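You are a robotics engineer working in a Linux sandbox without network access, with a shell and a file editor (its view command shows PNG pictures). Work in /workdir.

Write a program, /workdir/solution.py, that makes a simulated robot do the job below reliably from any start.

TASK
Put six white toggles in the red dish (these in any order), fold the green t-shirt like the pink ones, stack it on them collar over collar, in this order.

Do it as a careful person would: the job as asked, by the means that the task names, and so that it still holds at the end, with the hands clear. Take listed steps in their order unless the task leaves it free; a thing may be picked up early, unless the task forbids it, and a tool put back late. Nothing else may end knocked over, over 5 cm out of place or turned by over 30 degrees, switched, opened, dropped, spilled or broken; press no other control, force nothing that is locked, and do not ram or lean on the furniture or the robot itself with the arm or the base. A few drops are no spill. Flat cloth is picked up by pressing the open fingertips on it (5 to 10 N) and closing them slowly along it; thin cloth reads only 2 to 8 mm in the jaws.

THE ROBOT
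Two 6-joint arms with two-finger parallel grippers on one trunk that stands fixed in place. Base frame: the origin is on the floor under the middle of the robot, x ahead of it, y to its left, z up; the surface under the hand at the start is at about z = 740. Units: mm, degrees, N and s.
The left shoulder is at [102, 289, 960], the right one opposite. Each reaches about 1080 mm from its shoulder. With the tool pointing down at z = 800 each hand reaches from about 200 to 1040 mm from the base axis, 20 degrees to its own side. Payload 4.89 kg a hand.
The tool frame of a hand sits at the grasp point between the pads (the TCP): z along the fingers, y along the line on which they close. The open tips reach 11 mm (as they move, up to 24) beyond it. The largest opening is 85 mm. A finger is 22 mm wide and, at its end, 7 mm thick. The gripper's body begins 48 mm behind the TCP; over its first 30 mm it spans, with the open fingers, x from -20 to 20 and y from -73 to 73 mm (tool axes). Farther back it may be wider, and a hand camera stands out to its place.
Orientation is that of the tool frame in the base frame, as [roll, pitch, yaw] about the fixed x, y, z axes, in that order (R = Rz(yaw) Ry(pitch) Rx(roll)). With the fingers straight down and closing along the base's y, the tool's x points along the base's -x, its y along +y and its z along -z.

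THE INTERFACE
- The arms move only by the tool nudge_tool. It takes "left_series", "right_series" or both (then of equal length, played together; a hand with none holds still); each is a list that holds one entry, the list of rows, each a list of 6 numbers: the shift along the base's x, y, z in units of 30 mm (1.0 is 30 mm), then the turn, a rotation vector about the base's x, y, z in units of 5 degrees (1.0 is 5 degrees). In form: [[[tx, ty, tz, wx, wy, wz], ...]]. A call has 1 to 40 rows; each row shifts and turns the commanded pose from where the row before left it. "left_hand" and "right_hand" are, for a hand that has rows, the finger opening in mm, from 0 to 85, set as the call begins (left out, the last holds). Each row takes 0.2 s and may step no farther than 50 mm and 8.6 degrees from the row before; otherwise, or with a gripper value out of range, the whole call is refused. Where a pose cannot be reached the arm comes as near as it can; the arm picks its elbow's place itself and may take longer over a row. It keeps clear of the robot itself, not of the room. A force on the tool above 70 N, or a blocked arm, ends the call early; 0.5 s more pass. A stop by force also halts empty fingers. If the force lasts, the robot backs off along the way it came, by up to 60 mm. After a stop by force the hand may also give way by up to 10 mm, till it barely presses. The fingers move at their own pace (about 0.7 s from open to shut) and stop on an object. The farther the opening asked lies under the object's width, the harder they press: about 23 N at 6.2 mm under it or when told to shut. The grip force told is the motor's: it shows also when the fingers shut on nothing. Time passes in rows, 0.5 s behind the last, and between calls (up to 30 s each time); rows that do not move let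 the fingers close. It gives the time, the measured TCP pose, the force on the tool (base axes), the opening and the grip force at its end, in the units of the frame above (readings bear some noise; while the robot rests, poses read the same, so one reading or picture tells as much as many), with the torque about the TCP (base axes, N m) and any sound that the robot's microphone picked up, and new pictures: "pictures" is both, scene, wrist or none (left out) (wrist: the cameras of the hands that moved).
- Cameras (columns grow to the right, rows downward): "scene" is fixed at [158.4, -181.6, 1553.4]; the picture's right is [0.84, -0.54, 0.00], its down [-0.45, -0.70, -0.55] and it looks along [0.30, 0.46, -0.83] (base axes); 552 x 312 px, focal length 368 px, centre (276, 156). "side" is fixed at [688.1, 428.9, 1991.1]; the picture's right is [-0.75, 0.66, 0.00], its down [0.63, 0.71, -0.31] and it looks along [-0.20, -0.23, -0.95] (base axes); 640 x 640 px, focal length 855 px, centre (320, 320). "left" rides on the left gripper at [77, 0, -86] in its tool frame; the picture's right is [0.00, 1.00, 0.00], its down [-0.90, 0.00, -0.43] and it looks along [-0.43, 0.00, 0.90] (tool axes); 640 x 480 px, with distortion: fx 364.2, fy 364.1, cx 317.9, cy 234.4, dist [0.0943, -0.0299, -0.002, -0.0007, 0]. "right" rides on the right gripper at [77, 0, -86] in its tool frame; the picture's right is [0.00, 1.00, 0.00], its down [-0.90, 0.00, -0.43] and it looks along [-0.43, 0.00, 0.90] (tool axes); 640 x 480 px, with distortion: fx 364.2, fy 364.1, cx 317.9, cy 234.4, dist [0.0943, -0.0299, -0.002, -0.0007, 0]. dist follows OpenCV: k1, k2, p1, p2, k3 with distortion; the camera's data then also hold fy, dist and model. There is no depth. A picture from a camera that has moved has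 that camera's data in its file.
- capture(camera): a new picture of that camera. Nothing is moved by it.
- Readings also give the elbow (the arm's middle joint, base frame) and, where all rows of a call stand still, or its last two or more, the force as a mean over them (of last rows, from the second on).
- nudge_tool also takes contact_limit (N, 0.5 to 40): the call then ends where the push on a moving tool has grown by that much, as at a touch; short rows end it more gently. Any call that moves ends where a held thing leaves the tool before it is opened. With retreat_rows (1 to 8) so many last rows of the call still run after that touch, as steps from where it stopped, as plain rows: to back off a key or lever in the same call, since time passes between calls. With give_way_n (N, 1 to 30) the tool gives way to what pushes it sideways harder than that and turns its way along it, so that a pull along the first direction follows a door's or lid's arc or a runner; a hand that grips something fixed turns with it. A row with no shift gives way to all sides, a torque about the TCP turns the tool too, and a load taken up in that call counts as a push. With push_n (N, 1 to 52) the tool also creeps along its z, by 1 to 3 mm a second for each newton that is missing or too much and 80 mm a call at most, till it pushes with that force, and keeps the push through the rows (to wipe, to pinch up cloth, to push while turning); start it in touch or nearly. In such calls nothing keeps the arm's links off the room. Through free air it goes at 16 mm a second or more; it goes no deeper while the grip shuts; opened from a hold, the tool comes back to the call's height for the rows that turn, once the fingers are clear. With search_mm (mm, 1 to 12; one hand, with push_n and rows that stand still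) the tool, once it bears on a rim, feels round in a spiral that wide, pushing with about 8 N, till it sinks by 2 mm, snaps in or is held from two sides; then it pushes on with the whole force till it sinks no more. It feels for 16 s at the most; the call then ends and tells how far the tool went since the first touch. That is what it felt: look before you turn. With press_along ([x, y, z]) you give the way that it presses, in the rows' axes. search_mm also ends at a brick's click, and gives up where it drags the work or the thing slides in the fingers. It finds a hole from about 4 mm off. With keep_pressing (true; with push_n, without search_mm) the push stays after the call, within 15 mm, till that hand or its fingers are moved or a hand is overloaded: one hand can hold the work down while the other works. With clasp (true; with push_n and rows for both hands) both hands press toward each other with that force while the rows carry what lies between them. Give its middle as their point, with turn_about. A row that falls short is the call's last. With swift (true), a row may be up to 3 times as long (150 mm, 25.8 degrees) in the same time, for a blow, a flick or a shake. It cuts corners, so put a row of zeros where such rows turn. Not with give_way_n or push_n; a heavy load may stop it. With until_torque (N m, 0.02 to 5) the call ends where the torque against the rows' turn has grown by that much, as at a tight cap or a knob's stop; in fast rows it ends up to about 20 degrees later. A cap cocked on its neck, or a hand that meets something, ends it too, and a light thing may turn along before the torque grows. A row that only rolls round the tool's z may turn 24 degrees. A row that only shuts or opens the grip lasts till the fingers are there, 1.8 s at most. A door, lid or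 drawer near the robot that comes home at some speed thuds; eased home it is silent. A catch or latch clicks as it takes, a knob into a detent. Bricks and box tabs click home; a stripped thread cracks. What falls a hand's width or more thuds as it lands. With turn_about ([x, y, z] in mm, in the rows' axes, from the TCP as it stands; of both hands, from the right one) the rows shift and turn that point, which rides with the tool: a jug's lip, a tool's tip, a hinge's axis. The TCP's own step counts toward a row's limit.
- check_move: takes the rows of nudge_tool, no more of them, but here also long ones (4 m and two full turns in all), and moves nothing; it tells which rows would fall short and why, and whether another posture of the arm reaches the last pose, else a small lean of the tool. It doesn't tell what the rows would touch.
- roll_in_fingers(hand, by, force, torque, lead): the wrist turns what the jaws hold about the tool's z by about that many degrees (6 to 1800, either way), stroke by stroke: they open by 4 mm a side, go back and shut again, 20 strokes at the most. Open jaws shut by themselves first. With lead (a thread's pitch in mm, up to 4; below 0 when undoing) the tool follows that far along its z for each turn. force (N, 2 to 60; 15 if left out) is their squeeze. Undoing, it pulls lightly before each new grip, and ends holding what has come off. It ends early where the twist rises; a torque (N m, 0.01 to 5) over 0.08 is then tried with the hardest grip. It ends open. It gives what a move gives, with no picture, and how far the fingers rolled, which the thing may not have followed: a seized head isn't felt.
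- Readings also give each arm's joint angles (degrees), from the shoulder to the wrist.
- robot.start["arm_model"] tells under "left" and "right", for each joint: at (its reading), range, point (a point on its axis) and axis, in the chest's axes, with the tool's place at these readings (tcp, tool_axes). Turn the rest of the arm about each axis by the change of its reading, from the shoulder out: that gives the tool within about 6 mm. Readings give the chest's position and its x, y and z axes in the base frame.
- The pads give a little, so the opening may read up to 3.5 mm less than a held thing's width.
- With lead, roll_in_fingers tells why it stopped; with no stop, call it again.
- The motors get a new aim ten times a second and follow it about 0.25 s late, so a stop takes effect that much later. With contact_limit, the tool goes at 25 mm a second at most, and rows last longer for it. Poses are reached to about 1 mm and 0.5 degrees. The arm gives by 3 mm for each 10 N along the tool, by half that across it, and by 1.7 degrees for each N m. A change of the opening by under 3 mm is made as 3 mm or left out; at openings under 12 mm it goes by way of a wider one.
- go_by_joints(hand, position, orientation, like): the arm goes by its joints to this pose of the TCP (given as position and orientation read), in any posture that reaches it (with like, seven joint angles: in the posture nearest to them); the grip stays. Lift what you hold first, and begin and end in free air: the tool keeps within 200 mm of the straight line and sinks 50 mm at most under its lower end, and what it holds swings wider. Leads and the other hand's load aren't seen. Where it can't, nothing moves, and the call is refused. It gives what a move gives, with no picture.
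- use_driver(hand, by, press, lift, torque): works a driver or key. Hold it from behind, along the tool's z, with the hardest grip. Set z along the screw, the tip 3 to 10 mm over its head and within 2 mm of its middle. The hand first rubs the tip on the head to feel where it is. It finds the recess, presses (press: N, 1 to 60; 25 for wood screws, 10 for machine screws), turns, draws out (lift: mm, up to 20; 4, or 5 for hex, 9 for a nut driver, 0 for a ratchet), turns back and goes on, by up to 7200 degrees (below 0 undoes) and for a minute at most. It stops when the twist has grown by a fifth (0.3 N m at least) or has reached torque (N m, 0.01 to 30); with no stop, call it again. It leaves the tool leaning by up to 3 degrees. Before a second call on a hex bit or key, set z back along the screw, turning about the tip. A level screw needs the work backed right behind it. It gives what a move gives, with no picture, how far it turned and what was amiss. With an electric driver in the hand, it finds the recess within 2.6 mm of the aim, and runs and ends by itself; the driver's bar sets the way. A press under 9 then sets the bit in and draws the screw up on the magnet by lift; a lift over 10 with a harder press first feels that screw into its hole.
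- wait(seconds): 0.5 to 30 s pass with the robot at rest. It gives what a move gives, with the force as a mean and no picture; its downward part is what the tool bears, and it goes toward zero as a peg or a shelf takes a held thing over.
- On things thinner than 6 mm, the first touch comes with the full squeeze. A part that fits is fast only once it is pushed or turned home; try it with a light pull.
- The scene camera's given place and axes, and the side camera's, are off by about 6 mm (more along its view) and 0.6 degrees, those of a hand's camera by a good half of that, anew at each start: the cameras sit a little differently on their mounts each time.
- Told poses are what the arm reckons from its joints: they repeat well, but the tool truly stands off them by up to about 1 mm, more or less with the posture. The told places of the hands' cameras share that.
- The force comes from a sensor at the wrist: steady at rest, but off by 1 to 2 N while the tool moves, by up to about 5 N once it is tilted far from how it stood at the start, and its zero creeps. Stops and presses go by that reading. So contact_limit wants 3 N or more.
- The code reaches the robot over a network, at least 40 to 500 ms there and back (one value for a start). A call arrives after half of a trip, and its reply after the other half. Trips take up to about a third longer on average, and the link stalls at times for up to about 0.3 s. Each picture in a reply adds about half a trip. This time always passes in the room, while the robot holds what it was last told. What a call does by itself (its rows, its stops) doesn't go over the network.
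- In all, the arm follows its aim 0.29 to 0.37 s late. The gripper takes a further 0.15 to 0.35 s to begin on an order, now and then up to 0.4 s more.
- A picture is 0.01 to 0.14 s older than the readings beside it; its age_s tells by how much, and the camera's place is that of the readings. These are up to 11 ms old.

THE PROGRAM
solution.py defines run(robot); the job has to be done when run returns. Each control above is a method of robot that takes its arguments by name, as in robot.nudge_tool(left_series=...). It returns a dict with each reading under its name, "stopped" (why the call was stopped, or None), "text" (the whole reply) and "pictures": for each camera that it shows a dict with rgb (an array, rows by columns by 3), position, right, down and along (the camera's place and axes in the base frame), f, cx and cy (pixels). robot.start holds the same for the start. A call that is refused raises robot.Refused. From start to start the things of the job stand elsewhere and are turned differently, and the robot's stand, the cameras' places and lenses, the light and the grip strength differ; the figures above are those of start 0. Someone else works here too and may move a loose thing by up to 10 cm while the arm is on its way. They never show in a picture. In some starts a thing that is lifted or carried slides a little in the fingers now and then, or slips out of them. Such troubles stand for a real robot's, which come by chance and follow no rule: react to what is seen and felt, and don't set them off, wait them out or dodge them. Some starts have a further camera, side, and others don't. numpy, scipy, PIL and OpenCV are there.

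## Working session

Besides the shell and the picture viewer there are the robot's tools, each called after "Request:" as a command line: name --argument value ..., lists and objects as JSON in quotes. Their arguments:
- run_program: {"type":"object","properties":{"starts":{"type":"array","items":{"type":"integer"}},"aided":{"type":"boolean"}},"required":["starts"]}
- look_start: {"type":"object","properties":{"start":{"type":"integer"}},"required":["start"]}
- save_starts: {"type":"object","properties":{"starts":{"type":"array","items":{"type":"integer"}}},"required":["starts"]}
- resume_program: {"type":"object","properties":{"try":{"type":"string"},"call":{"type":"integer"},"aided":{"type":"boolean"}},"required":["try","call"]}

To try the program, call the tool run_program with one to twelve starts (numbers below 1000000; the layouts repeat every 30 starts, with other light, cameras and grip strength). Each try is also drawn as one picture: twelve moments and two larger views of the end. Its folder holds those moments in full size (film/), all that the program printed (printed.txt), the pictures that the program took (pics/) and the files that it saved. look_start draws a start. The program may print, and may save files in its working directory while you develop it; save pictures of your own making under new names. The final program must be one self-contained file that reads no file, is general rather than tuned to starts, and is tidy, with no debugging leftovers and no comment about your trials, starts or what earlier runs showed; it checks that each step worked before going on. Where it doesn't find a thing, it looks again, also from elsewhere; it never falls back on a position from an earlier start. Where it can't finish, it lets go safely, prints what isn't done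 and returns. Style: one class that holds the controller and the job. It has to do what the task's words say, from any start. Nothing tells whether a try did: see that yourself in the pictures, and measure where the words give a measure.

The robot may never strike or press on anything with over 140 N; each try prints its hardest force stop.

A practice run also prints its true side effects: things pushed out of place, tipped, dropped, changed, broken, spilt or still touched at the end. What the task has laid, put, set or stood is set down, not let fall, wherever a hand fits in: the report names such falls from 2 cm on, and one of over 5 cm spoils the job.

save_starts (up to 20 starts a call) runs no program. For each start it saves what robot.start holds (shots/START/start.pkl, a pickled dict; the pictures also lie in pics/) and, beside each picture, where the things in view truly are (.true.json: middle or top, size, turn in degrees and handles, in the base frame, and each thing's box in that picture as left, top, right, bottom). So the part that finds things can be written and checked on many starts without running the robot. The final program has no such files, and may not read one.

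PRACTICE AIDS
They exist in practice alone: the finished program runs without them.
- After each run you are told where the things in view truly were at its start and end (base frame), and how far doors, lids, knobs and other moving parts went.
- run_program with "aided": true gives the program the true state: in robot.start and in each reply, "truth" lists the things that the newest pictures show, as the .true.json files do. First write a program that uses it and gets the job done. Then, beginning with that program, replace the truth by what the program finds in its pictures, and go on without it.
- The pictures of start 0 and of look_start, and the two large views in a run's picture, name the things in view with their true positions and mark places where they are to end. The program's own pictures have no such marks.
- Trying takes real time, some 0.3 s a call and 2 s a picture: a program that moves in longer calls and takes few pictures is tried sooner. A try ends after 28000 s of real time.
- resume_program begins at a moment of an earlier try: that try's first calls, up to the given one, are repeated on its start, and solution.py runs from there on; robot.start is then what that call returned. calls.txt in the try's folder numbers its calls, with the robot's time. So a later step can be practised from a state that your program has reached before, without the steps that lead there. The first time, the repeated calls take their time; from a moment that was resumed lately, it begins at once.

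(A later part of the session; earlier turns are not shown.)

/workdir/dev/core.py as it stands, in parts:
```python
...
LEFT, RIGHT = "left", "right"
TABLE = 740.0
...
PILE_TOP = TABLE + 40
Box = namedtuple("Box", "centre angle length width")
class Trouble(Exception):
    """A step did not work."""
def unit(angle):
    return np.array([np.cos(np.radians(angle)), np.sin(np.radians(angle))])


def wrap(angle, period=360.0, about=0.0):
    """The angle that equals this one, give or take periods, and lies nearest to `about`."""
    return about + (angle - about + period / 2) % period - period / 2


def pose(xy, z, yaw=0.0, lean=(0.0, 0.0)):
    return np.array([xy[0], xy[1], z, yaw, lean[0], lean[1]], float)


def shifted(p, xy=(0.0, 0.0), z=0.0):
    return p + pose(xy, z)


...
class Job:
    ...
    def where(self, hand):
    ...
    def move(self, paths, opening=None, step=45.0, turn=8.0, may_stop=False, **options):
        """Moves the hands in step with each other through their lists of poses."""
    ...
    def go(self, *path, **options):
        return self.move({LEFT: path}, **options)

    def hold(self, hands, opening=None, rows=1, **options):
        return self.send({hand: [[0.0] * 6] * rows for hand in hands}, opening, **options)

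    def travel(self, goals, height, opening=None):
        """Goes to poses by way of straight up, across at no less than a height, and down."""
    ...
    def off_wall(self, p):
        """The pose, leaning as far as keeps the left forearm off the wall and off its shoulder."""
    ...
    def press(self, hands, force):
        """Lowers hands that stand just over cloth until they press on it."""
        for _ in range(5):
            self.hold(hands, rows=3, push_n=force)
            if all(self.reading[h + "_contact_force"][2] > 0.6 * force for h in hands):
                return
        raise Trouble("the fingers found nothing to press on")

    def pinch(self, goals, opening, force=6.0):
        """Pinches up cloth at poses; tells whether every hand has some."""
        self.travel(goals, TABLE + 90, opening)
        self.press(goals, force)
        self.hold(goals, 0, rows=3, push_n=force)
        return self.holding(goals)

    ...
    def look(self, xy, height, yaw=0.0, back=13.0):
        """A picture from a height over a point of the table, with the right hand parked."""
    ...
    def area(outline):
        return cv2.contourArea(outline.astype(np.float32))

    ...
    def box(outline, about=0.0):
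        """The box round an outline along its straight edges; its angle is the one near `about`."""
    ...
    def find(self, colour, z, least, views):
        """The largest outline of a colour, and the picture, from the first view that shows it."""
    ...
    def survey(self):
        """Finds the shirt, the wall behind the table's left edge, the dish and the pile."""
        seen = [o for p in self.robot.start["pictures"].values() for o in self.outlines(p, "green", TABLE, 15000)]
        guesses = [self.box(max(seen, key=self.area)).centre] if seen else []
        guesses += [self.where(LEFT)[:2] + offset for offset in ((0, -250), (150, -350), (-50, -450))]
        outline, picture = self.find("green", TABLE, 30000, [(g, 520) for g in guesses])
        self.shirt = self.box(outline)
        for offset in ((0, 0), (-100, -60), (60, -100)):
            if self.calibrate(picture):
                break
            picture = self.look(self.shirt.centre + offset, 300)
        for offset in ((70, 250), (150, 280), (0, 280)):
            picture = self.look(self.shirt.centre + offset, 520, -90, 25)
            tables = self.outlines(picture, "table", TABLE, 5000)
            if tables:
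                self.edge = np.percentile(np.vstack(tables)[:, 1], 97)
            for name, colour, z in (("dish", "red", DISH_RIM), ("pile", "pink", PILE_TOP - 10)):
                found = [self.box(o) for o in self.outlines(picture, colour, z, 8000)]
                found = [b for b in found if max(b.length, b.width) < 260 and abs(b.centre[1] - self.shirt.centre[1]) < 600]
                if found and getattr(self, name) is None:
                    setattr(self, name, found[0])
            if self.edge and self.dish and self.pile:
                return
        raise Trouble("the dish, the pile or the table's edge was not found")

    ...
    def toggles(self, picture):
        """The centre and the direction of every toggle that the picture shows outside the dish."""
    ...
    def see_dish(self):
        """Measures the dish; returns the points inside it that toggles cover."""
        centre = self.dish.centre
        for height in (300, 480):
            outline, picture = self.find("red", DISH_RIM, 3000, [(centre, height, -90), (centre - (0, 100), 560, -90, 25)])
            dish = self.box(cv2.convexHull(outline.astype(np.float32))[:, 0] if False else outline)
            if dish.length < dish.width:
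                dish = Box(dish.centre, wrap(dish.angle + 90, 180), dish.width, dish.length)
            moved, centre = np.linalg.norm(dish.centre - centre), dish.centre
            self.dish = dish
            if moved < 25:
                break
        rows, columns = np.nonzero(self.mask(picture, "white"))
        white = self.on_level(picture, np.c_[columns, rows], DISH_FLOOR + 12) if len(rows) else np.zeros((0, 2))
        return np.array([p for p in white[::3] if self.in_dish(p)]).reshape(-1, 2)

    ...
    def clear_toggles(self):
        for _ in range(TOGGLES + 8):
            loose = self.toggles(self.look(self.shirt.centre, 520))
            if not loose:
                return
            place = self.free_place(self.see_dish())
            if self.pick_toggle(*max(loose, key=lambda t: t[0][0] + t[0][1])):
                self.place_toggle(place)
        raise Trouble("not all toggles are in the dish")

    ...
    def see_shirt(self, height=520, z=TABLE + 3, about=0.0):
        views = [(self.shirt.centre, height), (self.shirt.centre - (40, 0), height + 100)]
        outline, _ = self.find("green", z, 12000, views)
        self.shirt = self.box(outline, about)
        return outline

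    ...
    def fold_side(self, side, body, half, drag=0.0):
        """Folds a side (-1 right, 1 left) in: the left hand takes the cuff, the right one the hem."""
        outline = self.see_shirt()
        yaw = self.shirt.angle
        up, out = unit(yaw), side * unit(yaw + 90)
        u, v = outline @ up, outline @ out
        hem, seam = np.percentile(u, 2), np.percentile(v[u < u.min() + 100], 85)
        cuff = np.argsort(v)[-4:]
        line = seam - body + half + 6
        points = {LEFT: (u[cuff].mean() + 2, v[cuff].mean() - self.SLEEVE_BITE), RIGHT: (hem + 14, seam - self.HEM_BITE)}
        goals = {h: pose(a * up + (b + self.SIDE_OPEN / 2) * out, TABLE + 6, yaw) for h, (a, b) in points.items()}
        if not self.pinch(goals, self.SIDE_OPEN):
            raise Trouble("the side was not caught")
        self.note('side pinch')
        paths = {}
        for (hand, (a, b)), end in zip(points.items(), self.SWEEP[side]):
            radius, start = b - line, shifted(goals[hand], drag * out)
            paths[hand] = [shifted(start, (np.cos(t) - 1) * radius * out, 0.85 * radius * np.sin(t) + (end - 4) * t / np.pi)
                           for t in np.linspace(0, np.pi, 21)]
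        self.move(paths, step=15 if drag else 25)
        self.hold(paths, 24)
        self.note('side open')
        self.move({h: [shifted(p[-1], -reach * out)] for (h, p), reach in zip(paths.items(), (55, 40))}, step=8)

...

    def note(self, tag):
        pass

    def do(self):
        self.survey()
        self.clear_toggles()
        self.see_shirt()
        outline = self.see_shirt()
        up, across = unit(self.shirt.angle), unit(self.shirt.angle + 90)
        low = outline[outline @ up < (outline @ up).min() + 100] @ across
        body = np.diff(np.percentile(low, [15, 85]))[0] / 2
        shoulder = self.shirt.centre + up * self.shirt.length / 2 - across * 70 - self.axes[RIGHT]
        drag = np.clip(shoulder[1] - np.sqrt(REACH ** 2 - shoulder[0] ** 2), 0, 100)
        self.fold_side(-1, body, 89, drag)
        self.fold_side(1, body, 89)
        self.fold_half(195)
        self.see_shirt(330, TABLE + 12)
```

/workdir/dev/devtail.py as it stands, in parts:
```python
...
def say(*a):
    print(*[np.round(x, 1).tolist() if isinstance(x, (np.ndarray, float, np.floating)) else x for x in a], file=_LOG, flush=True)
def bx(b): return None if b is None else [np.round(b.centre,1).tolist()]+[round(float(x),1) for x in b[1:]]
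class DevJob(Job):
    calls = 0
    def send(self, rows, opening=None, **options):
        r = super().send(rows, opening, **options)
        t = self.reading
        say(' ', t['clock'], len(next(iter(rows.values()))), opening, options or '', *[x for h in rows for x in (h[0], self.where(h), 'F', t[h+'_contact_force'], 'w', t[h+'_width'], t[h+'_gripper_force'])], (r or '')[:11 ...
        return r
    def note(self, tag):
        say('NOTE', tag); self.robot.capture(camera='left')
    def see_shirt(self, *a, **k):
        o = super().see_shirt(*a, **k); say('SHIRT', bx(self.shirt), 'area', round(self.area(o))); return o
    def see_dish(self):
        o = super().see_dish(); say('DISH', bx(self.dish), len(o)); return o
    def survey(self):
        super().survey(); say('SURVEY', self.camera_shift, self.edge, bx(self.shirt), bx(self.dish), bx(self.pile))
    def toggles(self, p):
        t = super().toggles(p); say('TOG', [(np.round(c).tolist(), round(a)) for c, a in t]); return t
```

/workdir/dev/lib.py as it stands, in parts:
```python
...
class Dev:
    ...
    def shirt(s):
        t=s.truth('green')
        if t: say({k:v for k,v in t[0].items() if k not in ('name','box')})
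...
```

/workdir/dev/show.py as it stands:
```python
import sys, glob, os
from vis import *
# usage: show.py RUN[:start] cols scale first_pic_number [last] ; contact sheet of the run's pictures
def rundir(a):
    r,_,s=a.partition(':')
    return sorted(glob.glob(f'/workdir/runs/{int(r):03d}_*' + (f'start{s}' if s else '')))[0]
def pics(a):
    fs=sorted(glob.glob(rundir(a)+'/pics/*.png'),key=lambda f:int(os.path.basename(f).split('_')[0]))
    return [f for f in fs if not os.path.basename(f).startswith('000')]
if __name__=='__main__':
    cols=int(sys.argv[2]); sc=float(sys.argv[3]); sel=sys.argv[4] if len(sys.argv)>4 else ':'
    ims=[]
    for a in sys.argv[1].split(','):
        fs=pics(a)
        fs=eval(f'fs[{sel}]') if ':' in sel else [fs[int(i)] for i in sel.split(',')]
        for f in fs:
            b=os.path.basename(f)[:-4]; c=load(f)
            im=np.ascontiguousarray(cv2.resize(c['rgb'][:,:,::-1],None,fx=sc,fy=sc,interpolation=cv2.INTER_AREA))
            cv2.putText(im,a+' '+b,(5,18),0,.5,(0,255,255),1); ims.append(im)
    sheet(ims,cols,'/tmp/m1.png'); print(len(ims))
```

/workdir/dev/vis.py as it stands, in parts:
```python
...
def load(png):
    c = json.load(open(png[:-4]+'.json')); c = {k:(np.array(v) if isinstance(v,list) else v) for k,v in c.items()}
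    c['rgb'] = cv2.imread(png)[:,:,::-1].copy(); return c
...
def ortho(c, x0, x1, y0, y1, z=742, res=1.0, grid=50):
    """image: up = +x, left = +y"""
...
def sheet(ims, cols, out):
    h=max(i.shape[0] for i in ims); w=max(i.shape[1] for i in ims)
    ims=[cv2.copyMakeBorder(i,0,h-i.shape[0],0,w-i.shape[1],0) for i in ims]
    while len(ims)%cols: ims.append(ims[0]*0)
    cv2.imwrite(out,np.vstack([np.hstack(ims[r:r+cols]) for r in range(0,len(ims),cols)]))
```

View /tmp/m1.png

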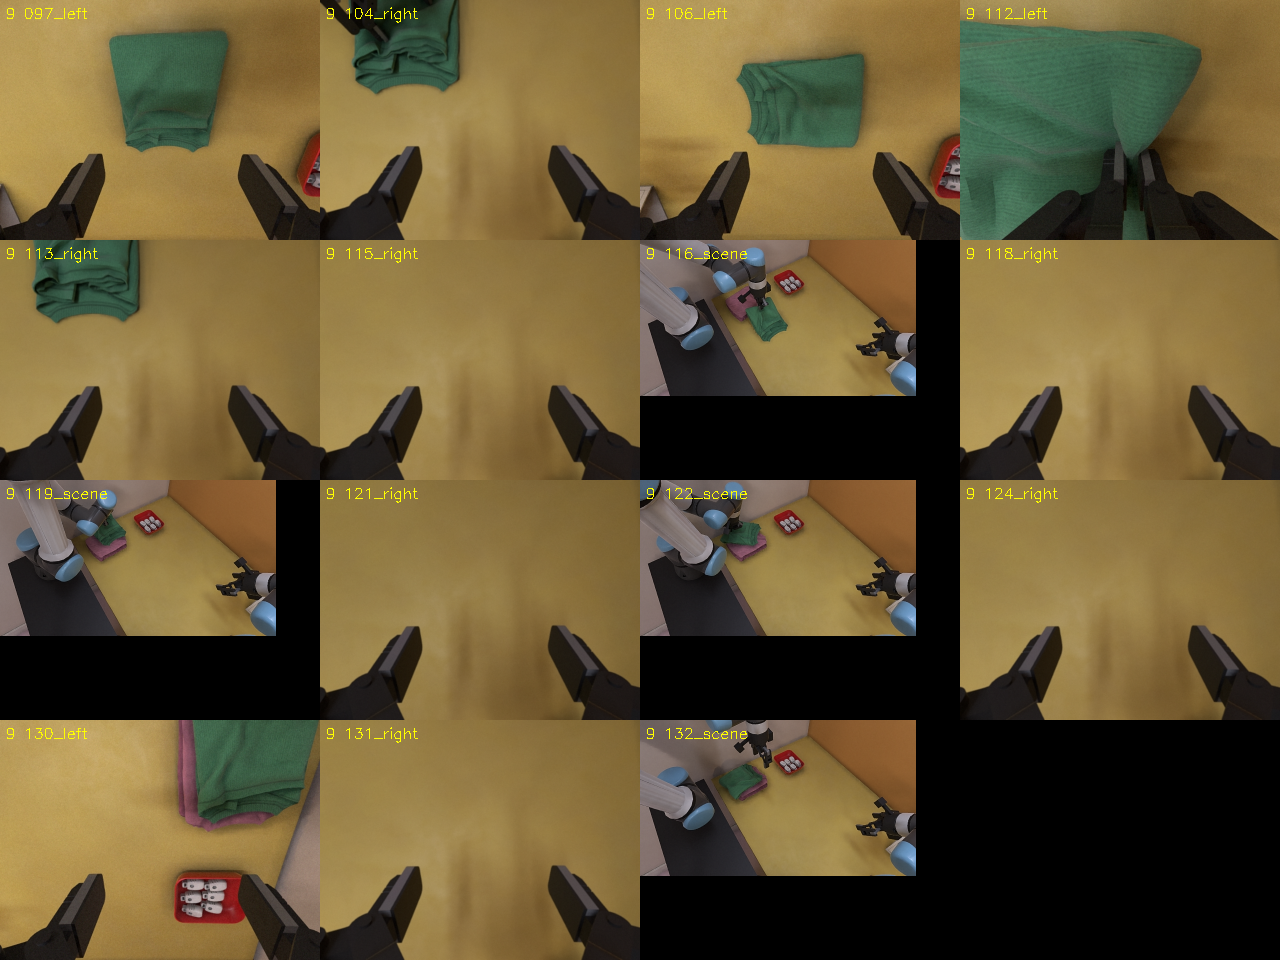

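```bash
cd /workdir/dev; python3 - <<'EOF'
s=open('core.py').read()
s=s.replace('''            dish = self.box(cv2.convexHull(outline.astype(np.float32))[:, 0] if False else outline)
''','''            dish = self.box(outline)
''')
s=s.replace('''        views = [(self.shirt.centre, height), (self.shirt.centre - (40, 0), height + 100)]
''','''        views = [(self.shirt.centre - (0.1 * height, 0), height), (self.shirt.centre - (80, 0), height + 100)]
''')
s=s.replace('''self.toggles(self.look(self.shirt.centre, 520))''','''self.toggles(self.look(self.shirt.centre - (50, 0), 520))''')
s=s.replace('''[(g, 520) for g in guesses]''','''[(g - (50, 0), 520) for g in guesses]''')
s=s.replace('''    def note(self, tag):
        pass
''','''    # ------------------------------------------------------------------ stacking

    def see_pile(self):
        views = [(self.pile.centre, 370, -90), (self.pile.centre - (0, 100), 560, -90, 25)]
        for _ in range(2):
            outline, _ = self.find("pink", PILE_TOP - 10, 15000, views)
            self.pile = self.box(outline)
            if np.linalg.norm(self.pile.centre - views[0][0]) < 20:
                return
            views[0] = (self.pile.centre, 370, -90)

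    def see_stack(self):
        outline, _ = self.find("green", PILE_TOP + 10, 12000, [(self.pile.centre, 370, -90)])
        self.shirt = self.box(outline, self.pile.angle)
        return outline

    def slide(self, level, shift, turn):
        """Presses the open fingers on the packet, which lies on a level, and slides and turns it."""
        start = self.off_wall(pose(self.shirt.centre, level + 25))
        yaw = np.degrees(np.arctan2(start[5], start[4])) if start[4:].any() else 0.0
        start[3] = wrap(yaw, 180, -10) - turn / 2
        self.travel({LEFT: start}, level + 70, 80)
        if not self.go(shifted(start, z=-45), step=3, contact_limit=4):
            raise Trouble("the fingers found nothing to press on")
        self.hold([LEFT], rows=3, push_n=4)
        self.go(self.where(LEFT) + pose(shift, 0, turn), step=8, turn=5)
        self.go(shifted(self.where(LEFT), z=60))
        self.shirt = self.shirt._replace(centre=self.shirt.centre + shift, angle=self.shirt.angle + turn)

    TOW_OPEN, TOW_BITE, TOW_SLACK, TOW_LIFT = 56.0, 42.0, 27.0, 42.0

    def tow(self):
        """Draws the packet, whose fold faces the pile, onto the pile and turns it there."""
        packet, pile = self.shirt, self.pile
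        ahead = unit(packet.angle)
        grip = pose(packet.centre + (packet.length / 2 - self.TOW_BITE + self.TOW_OPEN / 2) * ahead, TABLE + 8, packet.angle - 90)
        if not self.pinch({LEFT: grip}, self.TOW_OPEN, 8.0):
            raise Trouble("the fold was not caught")
        self.note("tow pinch")
        radius = packet.length / 2 - self.TOW_SLACK
        pivot = pile.centre + 12 * unit(pile.angle)
        high = PILE_TOP + self.TOW_LIFT
        rim = pivot - 130 * unit(pile.angle + 90)
        path = [pose(rim, high, pile.angle), pose(pivot, high, pile.angle)]
        path += [pose(pivot + radius * unit(pile.angle + 90 + a), high - 18 * a / 90, pile.angle + a) for a in range(0, 91, 10)]
        path += [pose(pile.centre - radius * unit(pile.angle), high - 20, pile.angle + 90)]
        path = [self.off_wall(p) for p in path]
        self.go(*path[:3], step=12); self.note("tow on")
        self.go(*path[3:], step=10, turn=5); self.note("tow turned")
        self.go(shifted(self.where(LEFT), z=-22), step=3, contact_limit=3)
        self.hold([LEFT], 30)
        self.note("tow open")
        self.go(shifted(self.where(LEFT), z=60), step=10)

    def stack(self):
        self.see_pile()
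        self.see_shirt(330, TABLE + 12)
        line = self.pile.centre + 12 * unit(self.pile.angle)
        shift = (line - self.shirt.centre) @ unit(self.pile.angle) * unit(self.pile.angle)
        self.slide(TABLE, np.clip(shift, (15, -30), (70, 30)), self.pile.angle + 93 - self.shirt.angle)
        self.see_shirt(330, TABLE + 12, 90)
        self.tow()
        for _ in range(3):
            self.see_stack()
            self.note("stack")
            shift, turn = self.pile.centre - self.shirt.centre, self.pile.angle - self.shirt.angle
            if np.linalg.norm(shift) < 6 and abs(turn) < 3:
                break
            self.slide(PILE_TOP, shift, turn)

    def note(self, tag):
        pass
''')
s=s.replace('''        self.see_shirt(330, TABLE + 12)
''','''        self.stack()
''') if False else s
s=s[:s.rindex('        self.see_shirt(330, TABLE + 12)')]+'        self.stack()\n'
s=s.replace('''        self.see_shirt()
        outline = self.see_shirt()
''','''        outline = self.see_shirt()
''')
open('core.py','w').write(s)
d=open('devtail.py').read()
d=d.replace("say('NOTE', tag); self.robot.capture(camera='left')","say('NOTE', tag); self.robot.capture(camera='scene' if tag[:3] in ('tow','sta') else 'left')")
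d+='''    def see_pile(self):
        super().see_pile(); say('PILE', bx(self.pile))
    def see_stack(self):
        o = super().see_stack(); say('STACK', bx(self.shirt), 'area', round(self.area(o))); return o
'''
open('devtail.py','w').write(d)
EOF
tail -22 core.py; cat > t2.py <<'EOF'
def run(robot):
    robot.start.setdefault('arm_model', {'left': {'point': [[60, 420, 0]]}, 'right': {'point': [[60, -420, 0]]}})
    j = DevJob(robot)
    j.camera_shift = np.array([1.1, 0.2, 1.6]); j.edge = 586.0
    j.shirt = Box(np.array([496, 118.8]), 1.2, 191, 191); j.pile = Box(np.array([505.9, 441.2]), 4.8, 189, 178)
    try: j.stack()
    except Trouble as e: say('TROUBLE', e); print(e)
EOF
cat core.py devtail.py t2.py > ../solution.py
```

```text
            self.note("stack")
            shift, turn = self.pile.centre - self.shirt.centre, self.pile.angle - self.shirt.angle
            if np.linalg.norm(shift) < 6 and abs(turn) < 3:
                break
            self.slide(PILE_TOP, shift, turn)

    def note(self, tag):
        pass

    def do(self):
        self.survey()
        self.clear_toggles()
        outline = self.see_shirt()
        up, across = unit(self.shirt.angle), unit(self.shirt.angle + 90)
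        low = outline[outline @ up < (outline @ up).min() + 100] @ across
        body = np.diff(np.percentile(low, [15, 85]))[0] / 2
        shoulder = self.shirt.centre + up * self.shirt.length / 2 - across * 70 - self.axes[RIGHT]
        drag = np.clip(shoulder[1] - np.sqrt(REACH ** 2 - shoulder[0] ** 2), 0, 100)
        self.fold_side(-1, body, 89, drag)
        self.fold_side(1, body, 89)
        self.fold_half(195)
        self.stack()
```

Request:
resume_program --try "010_start14" --call 123

```text
start 14: the program ran to its end; ended at 378 s after 47 calls; force stops 0; side effects: none; picture: runs/011_start14/film.png
truly, at the start (base frame, mm): white toggle middle [598.0, 183.0, 752.0], turned -106.0 degrees; red dish middle [744.0, 500.0, 757.0], turned -180.0 degrees; white toggle middle [574.0, -74.0, 749.0], turned -158.0 degrees; white toggle middle [455.0, 180.0, 752.0], turned -70.0 degrees; white toggle middle [591.0, 37.0, 752.0], turned -48.0 degrees; white toggle middle [665.0, 110.0, 752.0], turned -160.0 degrees; white toggle middle [541.0, 111.0, 752.0], turned -4.0 degrees; green t-shirt middle [595.0, 110.0, 742.0], its own corners (two of the hem, then the upper outer ends) [[390.0, -41.0, 742.0], [390.0, 260.0, 743.0], [696.0, 340.0, 743.0], [696.0, -120.0, 743.0]], the middle of its top edge [775.0, 110.0, 742.0], 100% lying open; folded pink t-shirt middle [507.0, 444.0, 770.0], turned -84.0 degrees; folded pink t-shirt middle [503.0, 439.0, 750.0], turned -87.0 degrees; brown mailer left inner wall middle [505.0, -201.0, 741.0], turned to 0.0 degrees (shut 90.0, open 0.0); brown mailer left back ear middle [592.0, -280.0, 741.0], turned to 0.0 degrees (shut 90.0, open 0.0); brown mailer left wall top middle [505.0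, -235.0, 741.0], turned to 0.0 degrees (shut 90.0, open 0.0); brown mailer left lid wing middle [680.0, -290.0, 741.0], turned to 0.0 degrees (shut 90.0, open 0.0); brown mailer left outer wall middle [505.0, -270.0, 741.0], turned to -0.0 degrees (shut 90.0, open 0.0); brown mailer back wall middle [593.0, -390.0, 741.0], turned to -0.0 degrees (shut 90.0, open 0.0)
truly, at the end (base frame, mm): white toggle middle [700.0, 473.0, 753.0], turned -3.0 degrees; red dish middle [744.0, 500.0, 757.0], turned -180.0 degrees; white toggle middle [702.0, 527.0, 753.0], turned -4.0 degrees; white toggle middle [787.0, 474.0, 753.0], turned 1.0 degrees; white toggle middle [785.0, 527.0, 753.0], turned 1.0 degrees; white toggle middle [744.0, 474.0, 753.0], turned -1.0 degrees; white toggle middle [744.0, 529.0, 753.0], turned 1.0 degrees; green t-shirt middle [486.0, 432.0, 788.0], its own corners (two of the hem, then the upper outer ends) [[598.0, 425.0, 793.0], [548.0, 366.0, 760.0], [524.0, 438.0, 788.0], [496.0, 396.0, 796.0]], the middle of its top edge [571.0, 427.0, 794.0], 27% lying open; folded pink t-shirt middle [504.0, 477.0, 770.0], turned -77.0 degrees; folded pink t-shirt middle [502.0, 460.0, 750.0], turned -80.0 degrees; brown mailer left front ear middle [418.0, -280.0, 741.0], turned to -0.0 degrees (shut 90.0, open 0.0); brown mailer front wall middle [417.0, -390.0, 741.0], turned to 0.0 degrees (shut 90.0, open 0.0); brown mailer left outer wall middle [505.0, -270.0, 741.0], turned to -0.0 degrees (shut 90.0, open 0.0); brown mailer middle [505.0, -390.0, 741.0], turned -90.0 degrees; brown mailer left wall top middle [505.0, -235.0, 741.0], turned to 0.0 degrees (shut 90.0, open 0.0); brown mailer left inner wall middle [505.0, -201.0, 741.0], turned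 to 0.0 degrees (shut 90.0, open 0.0)
truly, parts that move: brown mailer left inner wall turns from 90 (shut) to 0 (open) degrees: 0 at the start, 0 to 0 on the way, 0 at the end; brown mailer left back ear turns from 90 (shut) to 0 (open) degrees: 0 at the start, 0 to 0 on the way, 0 at the end; brown mailer left wall top turns from 90 (shut) to 0 (open) degrees: 0 at the start, 0 to 0 on the way, 0 at the end; brown mailer left lid wing turns from 90 (shut) to 0 (open) degrees: 0 at the start, 0 to 0 on the way, 0 at the end; brown mailer left outer wall turns from 90 (shut) to 0 (open) degrees: -0 at the start, -0 to -0 on the way, -0 at the end; brown mailer back wall turns from 90 (shut) to 0 (open) degrees: -0 at the start, -0 to -0 on the way, -0 at the end; brown mailer left front ear turns from 90 (shut) to 0 (open) degrees: -0 at the start, -0 to -0 on the way, -0 at the end; brown mailer front wall turns from 90 (shut) to 0 (open) degrees: 0 at the start, 0 to 0 on the way, 0 at the end
```

```bash
cd /workdir/dev; cut -c1-200 ../runs/011*/log.txt; python3 show.py 11 4 0.6 :
```

```text
  278.0 14 85  l [505.5, 390.4, 985.8, -90.1, 0.0, 13.0] F [0.1, -0.2, -0.1] w 85.2 0.1 
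PILE [[505.9, 443.3], 5.2, 190.1, 175.3]
  282.1 14 85  l [513.5, 118.7, 944.3, 0.0, -13.0, -0.2] F [0.4, 0.0, -0.5] w 85.2 0.1 
SHIRT [[497.0, 118.8], 1.2, 192.2, 190.5] area 34818
  285.9 10 80  l [497.3, 118.4, 765.5, -48.5, -0.1, 0.1] F [0.1, -0.4, 0.1] w 80.3 0.0 
  289.3 16 None {'contact_limit': 4} l [497.4, 118.7, 737.0, -48.4, 0.1, 0.1] F [0.2, -0.1, 2.6] w 80.9 0.9 stopped in row 13 (left hand): the force on the tool changed by as much as was asked; the co
  290.8 3 None {'push_n': 4} l [497.3, 118.6, 736.3, -48.4, 0.1, 0.1] F [-0.5, 0.1, 4.2] w 80.9 0.9 
  295.7 20 None  l [547.4, 122.7, 736.5, 48.3, 0.1, 0.1] F [-0.5, 0.2, 3.4] w 80.9 1.1 
  297.0 2 None  l [547.1, 122.9, 794.8, 48.4, 0.3, 0.0] F [-0.1, -0.3, -0.2] w 80.3 0.1 
  300.1 11 85  l [564.9, 123.4, 946.5, 0.0, -12.9, 0.0] F [-0.2, -0.1, -0.4] w 85.2 0.0 
SHIRT [[547.0, 121.5], 94.5, 191.5, 191.0] area 34460
  303.5 7 56.0  l [540.2, 203.3, 747.6, 4.5, -0.1, 0.2] F [0.0, -0.2, 0.4] w 56.4 0.2 
  305.0 3 None {'push_n': 8.0} l [541.1, 202.6, 742.1, 4.5, 0.0, -0.1] F [-0.4, -0.6, 5.8] w 56.7 1.7 
  308.1 3 0 {'push_n': 8.0} l [542.1, 202.8, 746.4, 4.4, 0.1, -0.2] F [0.2, -0.7, 7.7] w 5.9 17.0 
NOTE tow pinch
  315.3 29 None  l [510.6, 512.8, 819.8, 5.3, -0.3, 21.5] F [0.5, -0.9, -0.5] w 5.6 16.4 
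NOTE tow on
  322.4 29 None  l [437.8, 436.1, 801.5, 95.2, 0.2, 1.8] F [0.5, 0.6, 0.7] w 5.3 15.2 
NOTE tow turned
  324.6 8 None {'contact_limit': 3} l [437.9, 436.3, 794.4, 95.2, 0.1, 1.8] F [0.1, 0.4, 2.4] w 5.3 15.6 stopped in row 5 (left hand): the force on the tool changed by as much as was asked; the comman
  326.1 1 30  l [437.5, 436.1, 793.7, 95.2, 0.1, 1.8] F [-0.2, 0.2, 1.2] w 30.1 0.1 
NOTE tow open
  328.7 6 None  l [437.3, 436.2, 854.1, 95.2, 0.1, 1.8] F [-0.2, 0.0, 0.1] w 30.4 0.1 
  335.8 26 85  l [507.5, 393.0, 985.2, -89.7, -0.2, 12.7] F [0.0, -0.4, -0.4] w 85.2 0.1 
STACK [[490.6, 409.3], -30.5, 203.8, 166.8] area 27408
NOTE stack
  340.5 14 80  l [489.4, 409.4, 804.5, -17.9, -0.3, 0.1] F [0.1, 0.2, 0.3] w 80.0 0.0 
  343.6 15 None {'contact_limit': 4} l [491.5, 409.9, 778.2, -18.0, 0.2, 0.3] F [-0.3, -0.7, 3.3] w 80.3 0.7 stopped in row 12 (left hand): the force on the tool changed by as much as was asked; the c
  345.1 3 None {'push_n': 4} l [491.4, 409.8, 778.4, -18.0, 0.2, 0.3] F [-0.1, -0.7, 3.3] w 80.3 1.3 
  347.6 8 None  l [506.5, 442.9, 777.6, 17.5, 0.1, 0.1] F [0.0, -1.3, 2.4] w 80.3 0.4 
  348.9 2 None  l [506.3, 442.9, 836.9, 17.7, 0.1, 0.1] F [0.1, 0.2, 0.2] w 80.0 0.1 
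  353.5 18 85  l [506.5, 393.4, 985.4, -89.9, -0.0, 12.6] F [0.3, -0.1, -0.6] w 85.2 0.1 
STACK [[500.4, 426.9], -16.5, 206.2, 172.4] area 29197
NOTE stack
  356.8 6 80  l [499.9, 427.2, 805.1, -100.9, 0.1, 2.4] F [0.0, 0.1, 0.6] w 80.0 0.0 
  360.1 16 None {'contact_limit': 4} l [499.9, 427.0, 777.5, -100.9, -0.1, 2.0] F [0.5, 0.2, 1.9] w 80.3 0.9 stopped in row 13 (left hand): the force on the tool changed by as much as was asked; the c
  361.6 3 None {'push_n': 4} l [499.8, 427.1, 776.7, -100.9, -0.2, 2.0] F [0.0, 0.0, 3.7] w 80.9 1.6 
  363.5 5 None  l [505.6, 443.8, 777.1, -79.0, -0.4, 1.9] F [-1.5, -0.5, 2.9] w 80.9 1.6 
  364.8 2 None  l [505.6, 443.7, 835.9, -78.9, -0.1, 1.9] F [0.2, 0.0, -0.5] w 80.0 0.1 
  366.9 6 85  l [506.3, 392.8, 985.7, -90.3, 0.2, 12.9] F [0.2, -0.2, 0.0] w 85.2 0.1 
STACK [[502.7, 432.5], -12.0, 212.7, 177.5] area 30174
NOTE stack
  370.3 6 80  l [502.5, 432.6, 804.8, -98.6, -0.2, 3.0] F [0.1, 0.3, 0.2] w 80.0 0.0 
  373.5 15 None {'contact_limit': 4} l [502.7, 432.8, 777.0, -98.6, -0.2, 3.1] F [0.4, 0.0, 2.8] w 80.3 0.5 stopped in row 12 (left hand): the force on the tool changed by as much as was asked; the co
  375.0 3 None {'push_n': 4} l [502.8, 432.8, 776.5, -98.6, -0.2, 3.1] F [0.5, -0.1, 4.0] w 80.9 1.7 
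  376.7 4 None  l [505.8, 443.8, 777.2, -81.3, -0.2, 3.4] F [-1.4, 0.8, 4.2] w 80.9 2.1 
  378.0 2 None  l [505.5, 444.2, 835.3, -81.2, 0.0, 3.2] F [0.5, 0.2, -0.2] w 80.0 0.0 
13
```

View /tmp/m1.png

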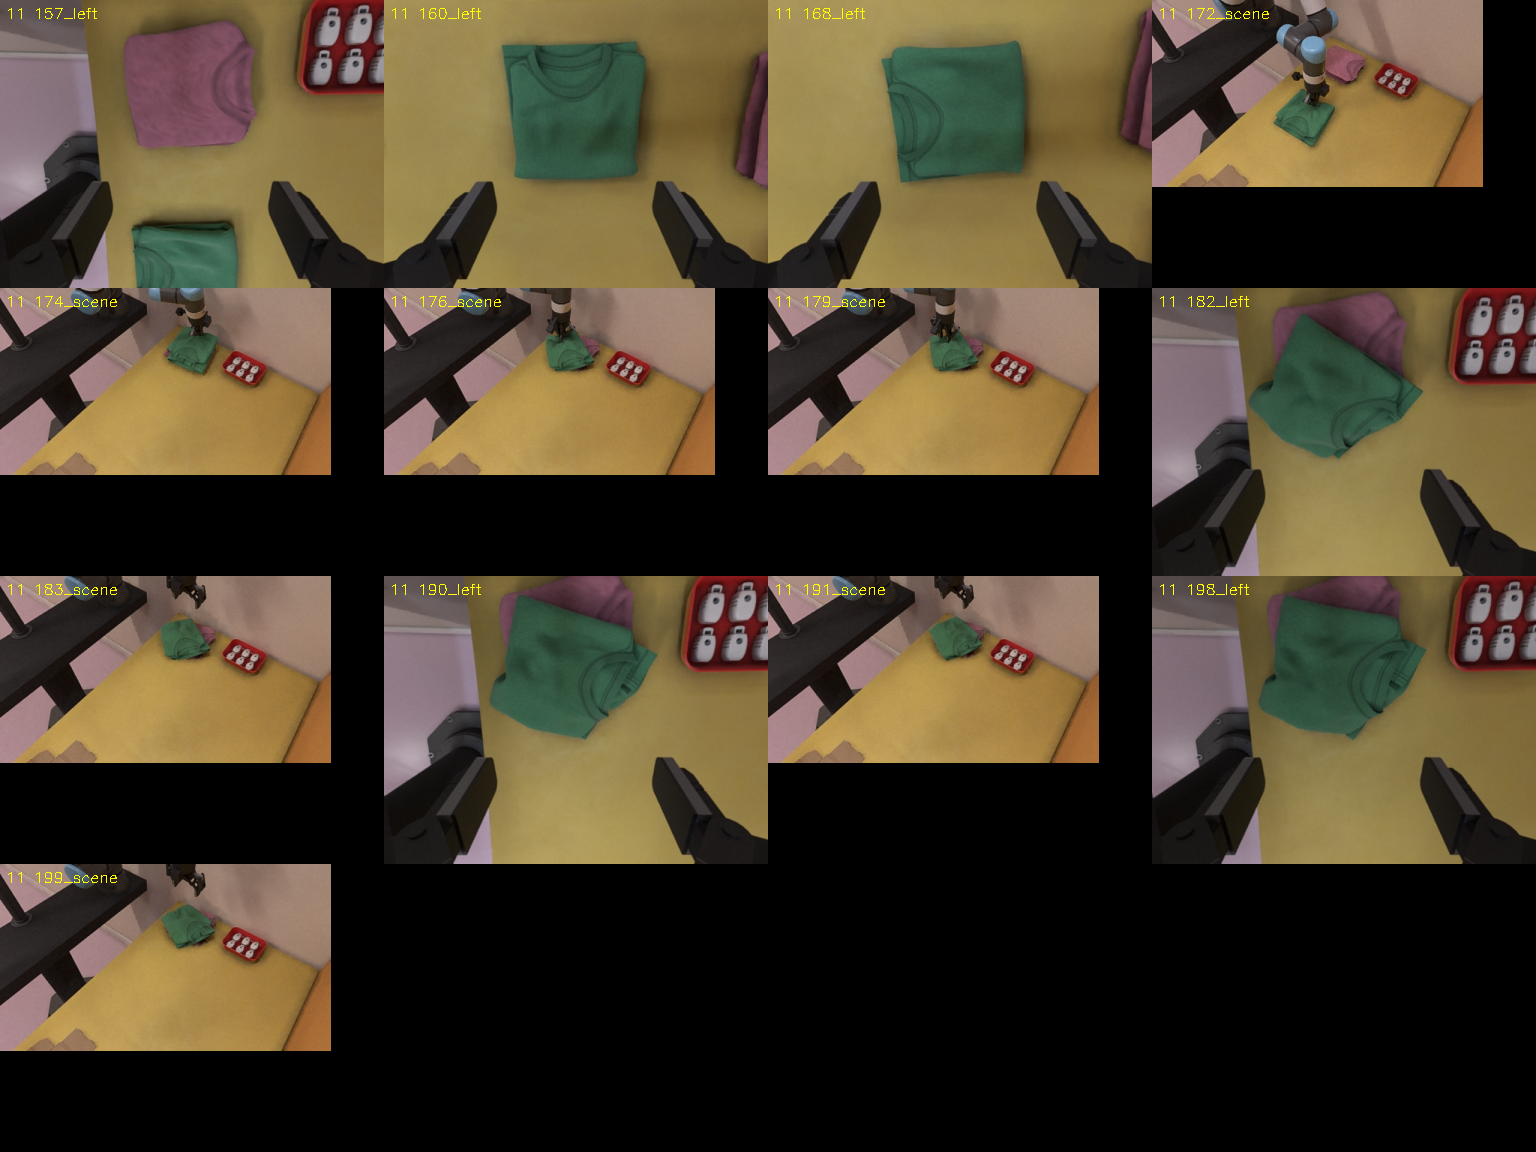

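```bash
cd /workdir/dev; python3 - <<'EOF'
s=open('core.py').read()
a=s.index('    def slide(self'); b=s.index('    def note(self')
s=s[:a]+'''    def slide(self, shift, turn):
        """Presses the open fingers on the packet and slides and turns it on the table."""
        start = pose(self.shirt.centre, TABLE + 22, -turn / 2)
        self.travel({LEFT: start}, TABLE + 70, 80)
        self.go(shifted(start, z=-18), step=9)
        self.press([LEFT], 4)
        self.go(self.where(LEFT) + pose(shift, 0, turn), step=10, turn=7)
        self.go(shifted(self.where(LEFT), z=60))
        self.shirt = self.shirt._replace(centre=self.shirt.centre + shift, angle=self.shirt.angle + turn)

    TOW_OPEN, TOW_BITE, TOW_SLACK, TOW_LIFT = 56.0, 42.0, 27.0, 42.0

    def tow(self):
        """Draws the packet by its left edge onto the pile."""
        packet, pile = self.shirt, self.pile
        ahead = unit(pile.angle + 90)
        grip = pose(packet.centre + (packet.width / 2 - self.TOW_BITE + self.TOW_OPEN / 2) * ahead, TABLE + 8, packet.angle)
        if not self.pinch({LEFT: grip}, self.TOW_OPEN, 8.0):
            raise Trouble("the edge was not caught")
        self.note("tow pinch")
        high = PILE_TOP + self.TOW_LIFT
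        end = pile.centre + (packet.width / 2 - self.TOW_SLACK) * ahead
        path = [pose(pile.centre - 125 * ahead, high, pile.angle), pose(pile.centre - 40 * ahead, high, pile.angle),
                pose(end - 25 * ahead, high - 5, pile.angle), pose(end, PILE_TOP + 20, pile.angle)]
        path = [self.off_wall(p) for p in path]
        for p in path:
            self.go(p, step=12); self.note("tow on")
        self.go(shifted(self.where(LEFT), z=-22), step=3, contact_limit=3)
        self.hold([LEFT], 30)
        self.note("tow open")
        self.go(shifted(self.where(LEFT), z=60), step=10)

    def stack(self):
        self.see_pile()
        self.see_shirt(330, TABLE + 12)
        place = self.pile.centre - 275 * unit(self.pile.angle + 90)
        self.slide(place - self.shirt.centre, 184 + self.pile.angle - self.shirt.angle)
        self.see_shirt(330, TABLE + 12)
        self.tow()
        self.see_stack()
        self.note("stack")

'''+s[b:]
open('core.py','w').write(s)
d=open('devtail.py').read()
d=d.replace("""say('NOTE', tag); self.robot.capture(camera='scene' if tag[:3] in ('tow','sta') else 'left')""",
"""say('NOTE', tag)
        if tag[:3] in ('tow','sta'):
            if self.WATCH:
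                p = pose(self.pile.centre + (210, -330), 880, 128, 35 * unit(128))
                if np.linalg.norm(self.where(RIGHT)[:2] - p[:2]) > 20: self.move({RIGHT: [shifted(p, z=60), p]}, may_stop=True)
            self.robot.capture(camera='right' if self.WATCH else 'scene')
        else: self.robot.capture(camera='left')""").replace("    calls = 0\n","    WATCH = False\n")
open('devtail.py','w').write(d)
EOF
sed -i 's/    j = DevJob(robot)/    j = DevJob(robot); j.WATCH = True/' t2.py; cat core.py devtail.py t2.py > ../solution.py
```

```text
(no output)
```

Request:
resume_program --try "010_start14" --call 123

```text
start 14: the program ran to its end; ended at 345 s after 34 calls; force stops 0; side effects: none; picture: runs/012_start14/film.png
truly, at the start (base frame, mm): white toggle middle [598.0, 183.0, 752.0], turned -106.0 degrees; red dish middle [744.0, 500.0, 757.0], turned -180.0 degrees; white toggle middle [574.0, -74.0, 749.0], turned -158.0 degrees; white toggle middle [455.0, 180.0, 752.0], turned -70.0 degrees; white toggle middle [591.0, 37.0, 752.0], turned -48.0 degrees; white toggle middle [665.0, 110.0, 752.0], turned -160.0 degrees; white toggle middle [541.0, 111.0, 752.0], turned -4.0 degrees; green t-shirt middle [595.0, 110.0, 742.0], its own corners (two of the hem, then the upper outer ends) [[390.0, -41.0, 742.0], [390.0, 260.0, 743.0], [696.0, 340.0, 743.0], [696.0, -120.0, 743.0]], the middle of its top edge [775.0, 110.0, 742.0], 100% lying open; folded pink t-shirt middle [507.0, 444.0, 770.0], turned -84.0 degrees; folded pink t-shirt middle [503.0, 439.0, 750.0], turned -87.0 degrees; brown mailer left inner wall middle [505.0, -201.0, 741.0], turned to 0.0 degrees (shut 90.0, open 0.0); brown mailer left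 back ear middle [592.0, -280.0, 741.0], turned to 0.0 degrees (shut 90.0, open 0.0); brown mailer left wall top middle [505.0, -235.0, 741.0], turned to 0.0 degrees (shut 90.0, open 0.0); brown mailer left lid wing middle [680.0, -290.0, 741.0], turned to 0.0 degrees (shut 90.0, open 0.0); brown mailer left outer wall middle [505.0, -270.0, 741.0], turned to -0.0 degrees (shut 90.0, open 0.0); brown mailer back wall middle [593.0, -390.0, 741.0], turned to -0.0 degrees (shut 90.0, open 0.0)
truly, at the end (base frame, mm): white toggle middle [700.0, 473.0, 753.0], turned -3.0 degrees; red dish middle [744.0, 500.0, 757.0], turned -180.0 degrees; white toggle middle [702.0, 527.0, 753.0], turned -4.0 degrees; white toggle middle [787.0, 474.0, 753.0], turned 1.0 degrees; white toggle middle [785.0, 527.0, 753.0], turned 1.0 degrees; white toggle middle [744.0, 474.0, 753.0], turned -1.0 degrees; white toggle middle [744.0, 529.0, 753.0], turned 1.0 degrees; green t-shirt middle [510.0, 448.0, 793.0], its own corners (two of the hem, then the upper outer ends) [[596.0, 486.0, 783.0], [603.0, 411.0, 789.0], [542.0, 471.0, 789.0], [526.0, 419.0, 797.0]], the middle of its top edge [597.0, 458.0, 800.0], 28% lying open; folded pink t-shirt middle [505.0, 465.0, 770.0], turned -84.0 degrees; folded pink t-shirt middle [502.0, 447.0, 750.0], turned -86.0 degrees; brown mailer left inner wall middle [505.0, -201.0, 741.0], turned to 0.0 degrees (shut 90.0, open 0.0); brown mailer left lid wing middle [680.0, -290.0, 741.0], turned to 0.0 degrees (shut 90.0, open 0.0); brown mailer left wall top middle [505.0, -235.0, 741.0], turned to 0.0 degrees (shut 90.0, open 0.0); brown mailer left back ear middle [592.0, -280.0, 741.0], turned to 0.0 degrees (shut 90.0, open 0.0)
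truly, parts that move: brown mailer left inner wall turns from 90 (shut) to 0 (open) degrees: 0 at the start, 0 to 0 on the way, 0 at the end; brown mailer left back ear turns from 90 (shut) to 0 (open) degrees: 0 at the start, 0 to 0 on the way, 0 at the end; brown mailer left wall top turns from 90 (shut) to 0 (open) degrees: 0 at the start, 0 to 0 on the way, 0 at the end; brown mailer left lid wing turns from 90 (shut) to 0 (open) degrees: 0 at the start, 0 to 0 on the way, 0 at the end; brown mailer left outer wall turns from 90 (shut) to 0 (open) degrees: -0 at the start, -0 to -0 on the way, -0 at the end; brown mailer back wall turns from 90 (shut) to 0 (open) degrees: -0 at the start, -0 to -0 on the way, -0 at the end; brown mailer left front ear turns from 90 (shut) to 0 (open) degrees: -0 at the start, -0 to -0 on the way, -0 at the end; brown mailer front wall turns from 90 (shut) to 0 (open) degrees: 0 at the start, 0 to 0 on the way, 0 at the end
```

```bash
cd /workdir/dev; cut -c1-200 ../runs/012*/log.txt; python3 show.py 12 4 0.6 2:
```

```text
  278.0 14 85  l [505.5, 390.4, 985.8, -90.1, 0.0, 13.0] F [0.1, -0.2, -0.1] w 85.2 0.1 
PILE [[505.8, 443.5], 5.0, 189.9, 175.6]
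  282.1 14 85  l [513.5, 118.7, 944.3, 0.0, -13.0, -0.2] F [0.4, 0.0, -0.5] w 85.2 0.1 
SHIRT [[496.9, 118.8], 1.2, 192.4, 190.5] area 34815
  286.9 15 80  l [497.3, 118.4, 762.6, -93.9, -0.0, -0.2] F [0.3, 0.3, 0.4] w 80.3 0.0 
  288.4 3 None  l [497.0, 119.3, 744.2, -93.9, -0.0, -0.3] F [0.6, -0.3, 0.3] w 80.3 0.0 
  289.9 3 None {'push_n': 4} l [496.9, 119.1, 740.5, -93.9, -0.0, -0.2] F [0.3, -0.1, 0.6] w 80.3 0.4 
  291.4 3 None {'push_n': 4} l [497.1, 118.9, 737.1, -93.9, 0.1, -0.2] F [0.0, 0.0, 2.0] w 80.3 1.2 
  292.9 3 None {'push_n': 4} l [497.1, 118.9, 736.4, -93.9, 0.2, -0.2] F [-0.1, 0.0, 3.0] w 80.3 0.6 
  299.2 27 None  l [529.2, 170.3, 735.9, 93.6, -0.1, -0.6] F [-0.6, 0.1, 2.6] w 80.9 1.3 
  300.5 2 None  l [529.3, 170.2, 795.8, 94.1, 0.3, -0.7] F [0.1, 0.2, -0.1] w 80.3 0.0 
  304.4 15 85  l [547.1, 168.9, 945.3, -0.2, -12.7, 0.1] F [-0.3, 0.1, -0.6] w 85.2 0.1 
SHIRT [[527.8, 159.0], -9.5, 193.4, 186.0] area 34122
  307.8 7 56.0  l [520.1, 238.3, 748.3, -9.4, -0.4, -0.1] F [0.3, 0.1, 0.5] w 56.4 0.2 
  309.3 3 None {'push_n': 8.0} l [520.9, 237.8, 741.9, -9.4, -0.4, -0.3] F [-0.8, 0.0, 5.1] w 56.7 0.9 
  311.8 3 0 {'push_n': 8.0} l [521.7, 237.3, 747.0, -9.6, 0.2, -0.2] F [0.8, -0.7, 8.0] w 9.6 22.6 
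NOTE tow pinch
  316.5 19 None  r [715.7, 113.9, 880.6, 128.1, -21.3, 27.4] F [1.7, 0.4, 0.1] w 85.2 0.0 
  319.8 10 None  l [514.9, 319.5, 818.1, 5.0, -0.6, -0.2] F [0.0, -0.1, -0.4] w 8.7 22.7 
NOTE tow on
  322.7 8 None  l [509.6, 403.7, 822.4, 5.2, 0.3, 0.2] F [0.0, -0.8, -0.4] w 8.7 23.0 
NOTE tow on
  325.4 7 None  l [502.6, 484.4, 817.2, 4.9, -0.3, 15.0] F [0.5, -0.5, 0.1] w 8.4 22.3 
NOTE tow on
  327.4 3 None  l [499.6, 509.0, 800.2, 4.9, 0.0, 20.0] F [1.0, -0.8, 0.4] w 8.4 22.9 
NOTE tow on
  329.4 8 None {'contact_limit': 3} l [500.5, 509.6, 795.0, 4.8, 0.0, 20.2] F [0.4, -0.3, 1.8] w 8.1 22.9 stopped in row 4 (left hand): the force on the tool changed by as much as was asked; the comma
  330.9 1 30  l [500.3, 509.2, 794.5, 4.9, 0.3, 19.8] F [0.3, 0.2, 0.4] w 30.1 0.1 
NOTE tow open
  333.5 6 None  l [500.2, 508.9, 854.4, 4.9, 0.3, 19.8] F [0.4, 0.2, 0.1] w 30.1 0.0 
  339.6 22 85  l [506.2, 393.8, 985.3, -89.9, 0.1, 13.1] F [0.0, 0.5, -0.3] w 85.2 0.0 r [419.7, -329.6, 999.5, -0.0, 0.1, -0.2] F [0.6, -0.6, -0.2] w 85.2 0.1 
STACK [[515.6, 450.9], -1.2, 186.9, 189.0] area 32725
NOTE stack
  344.7 19 None  r [715.8, 113.5, 880.9, 128.0, -21.6, 27.5] F [1.5, 0.3, -0.3] w 85.2 0.0 
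9
```

View /tmp/m1.png

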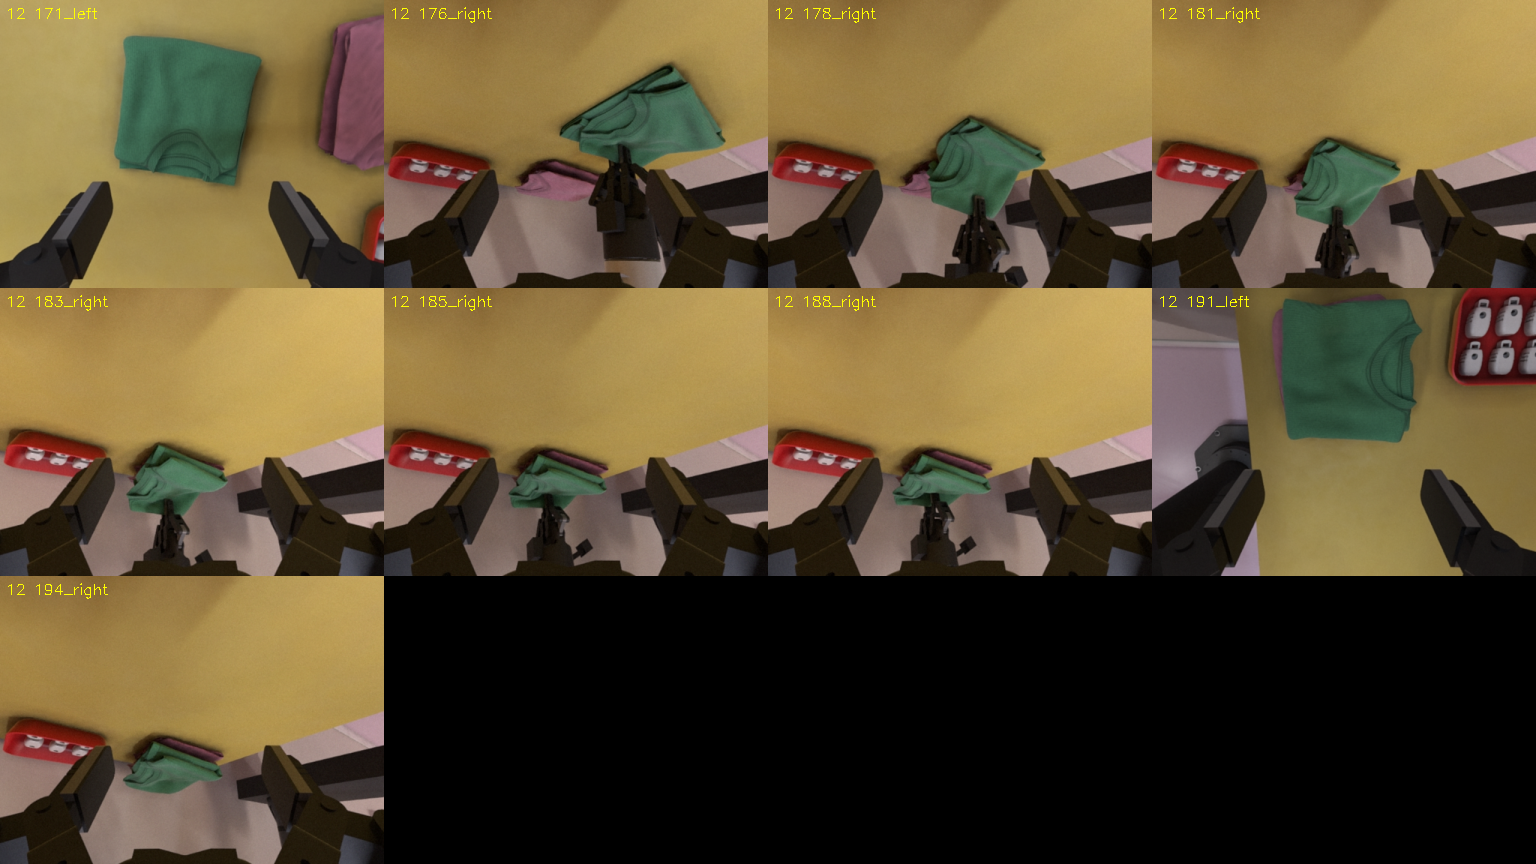

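```bash
cd /workdir/dev; python3 - <<'EOF'
from vis import *
from show import *
ims=[]
for f in pics('12')[3:]:
    c=load(f); im=c['rgb'][:,:,::-1]
    if 'right' in f: im=cv2.resize(im[::-1,::-1][70:340,150:510],None,fx=1.3,fy=1.3,interpolation=cv2.INTER_CUBIC)
    else: im=ortho(c,380,640,300,600,790,0.72,50)
    ims.append(np.ascontiguousarray(im))
sheet(ims,4,'/tmp/m1.png')
EOF
```

```text
(no output)
```

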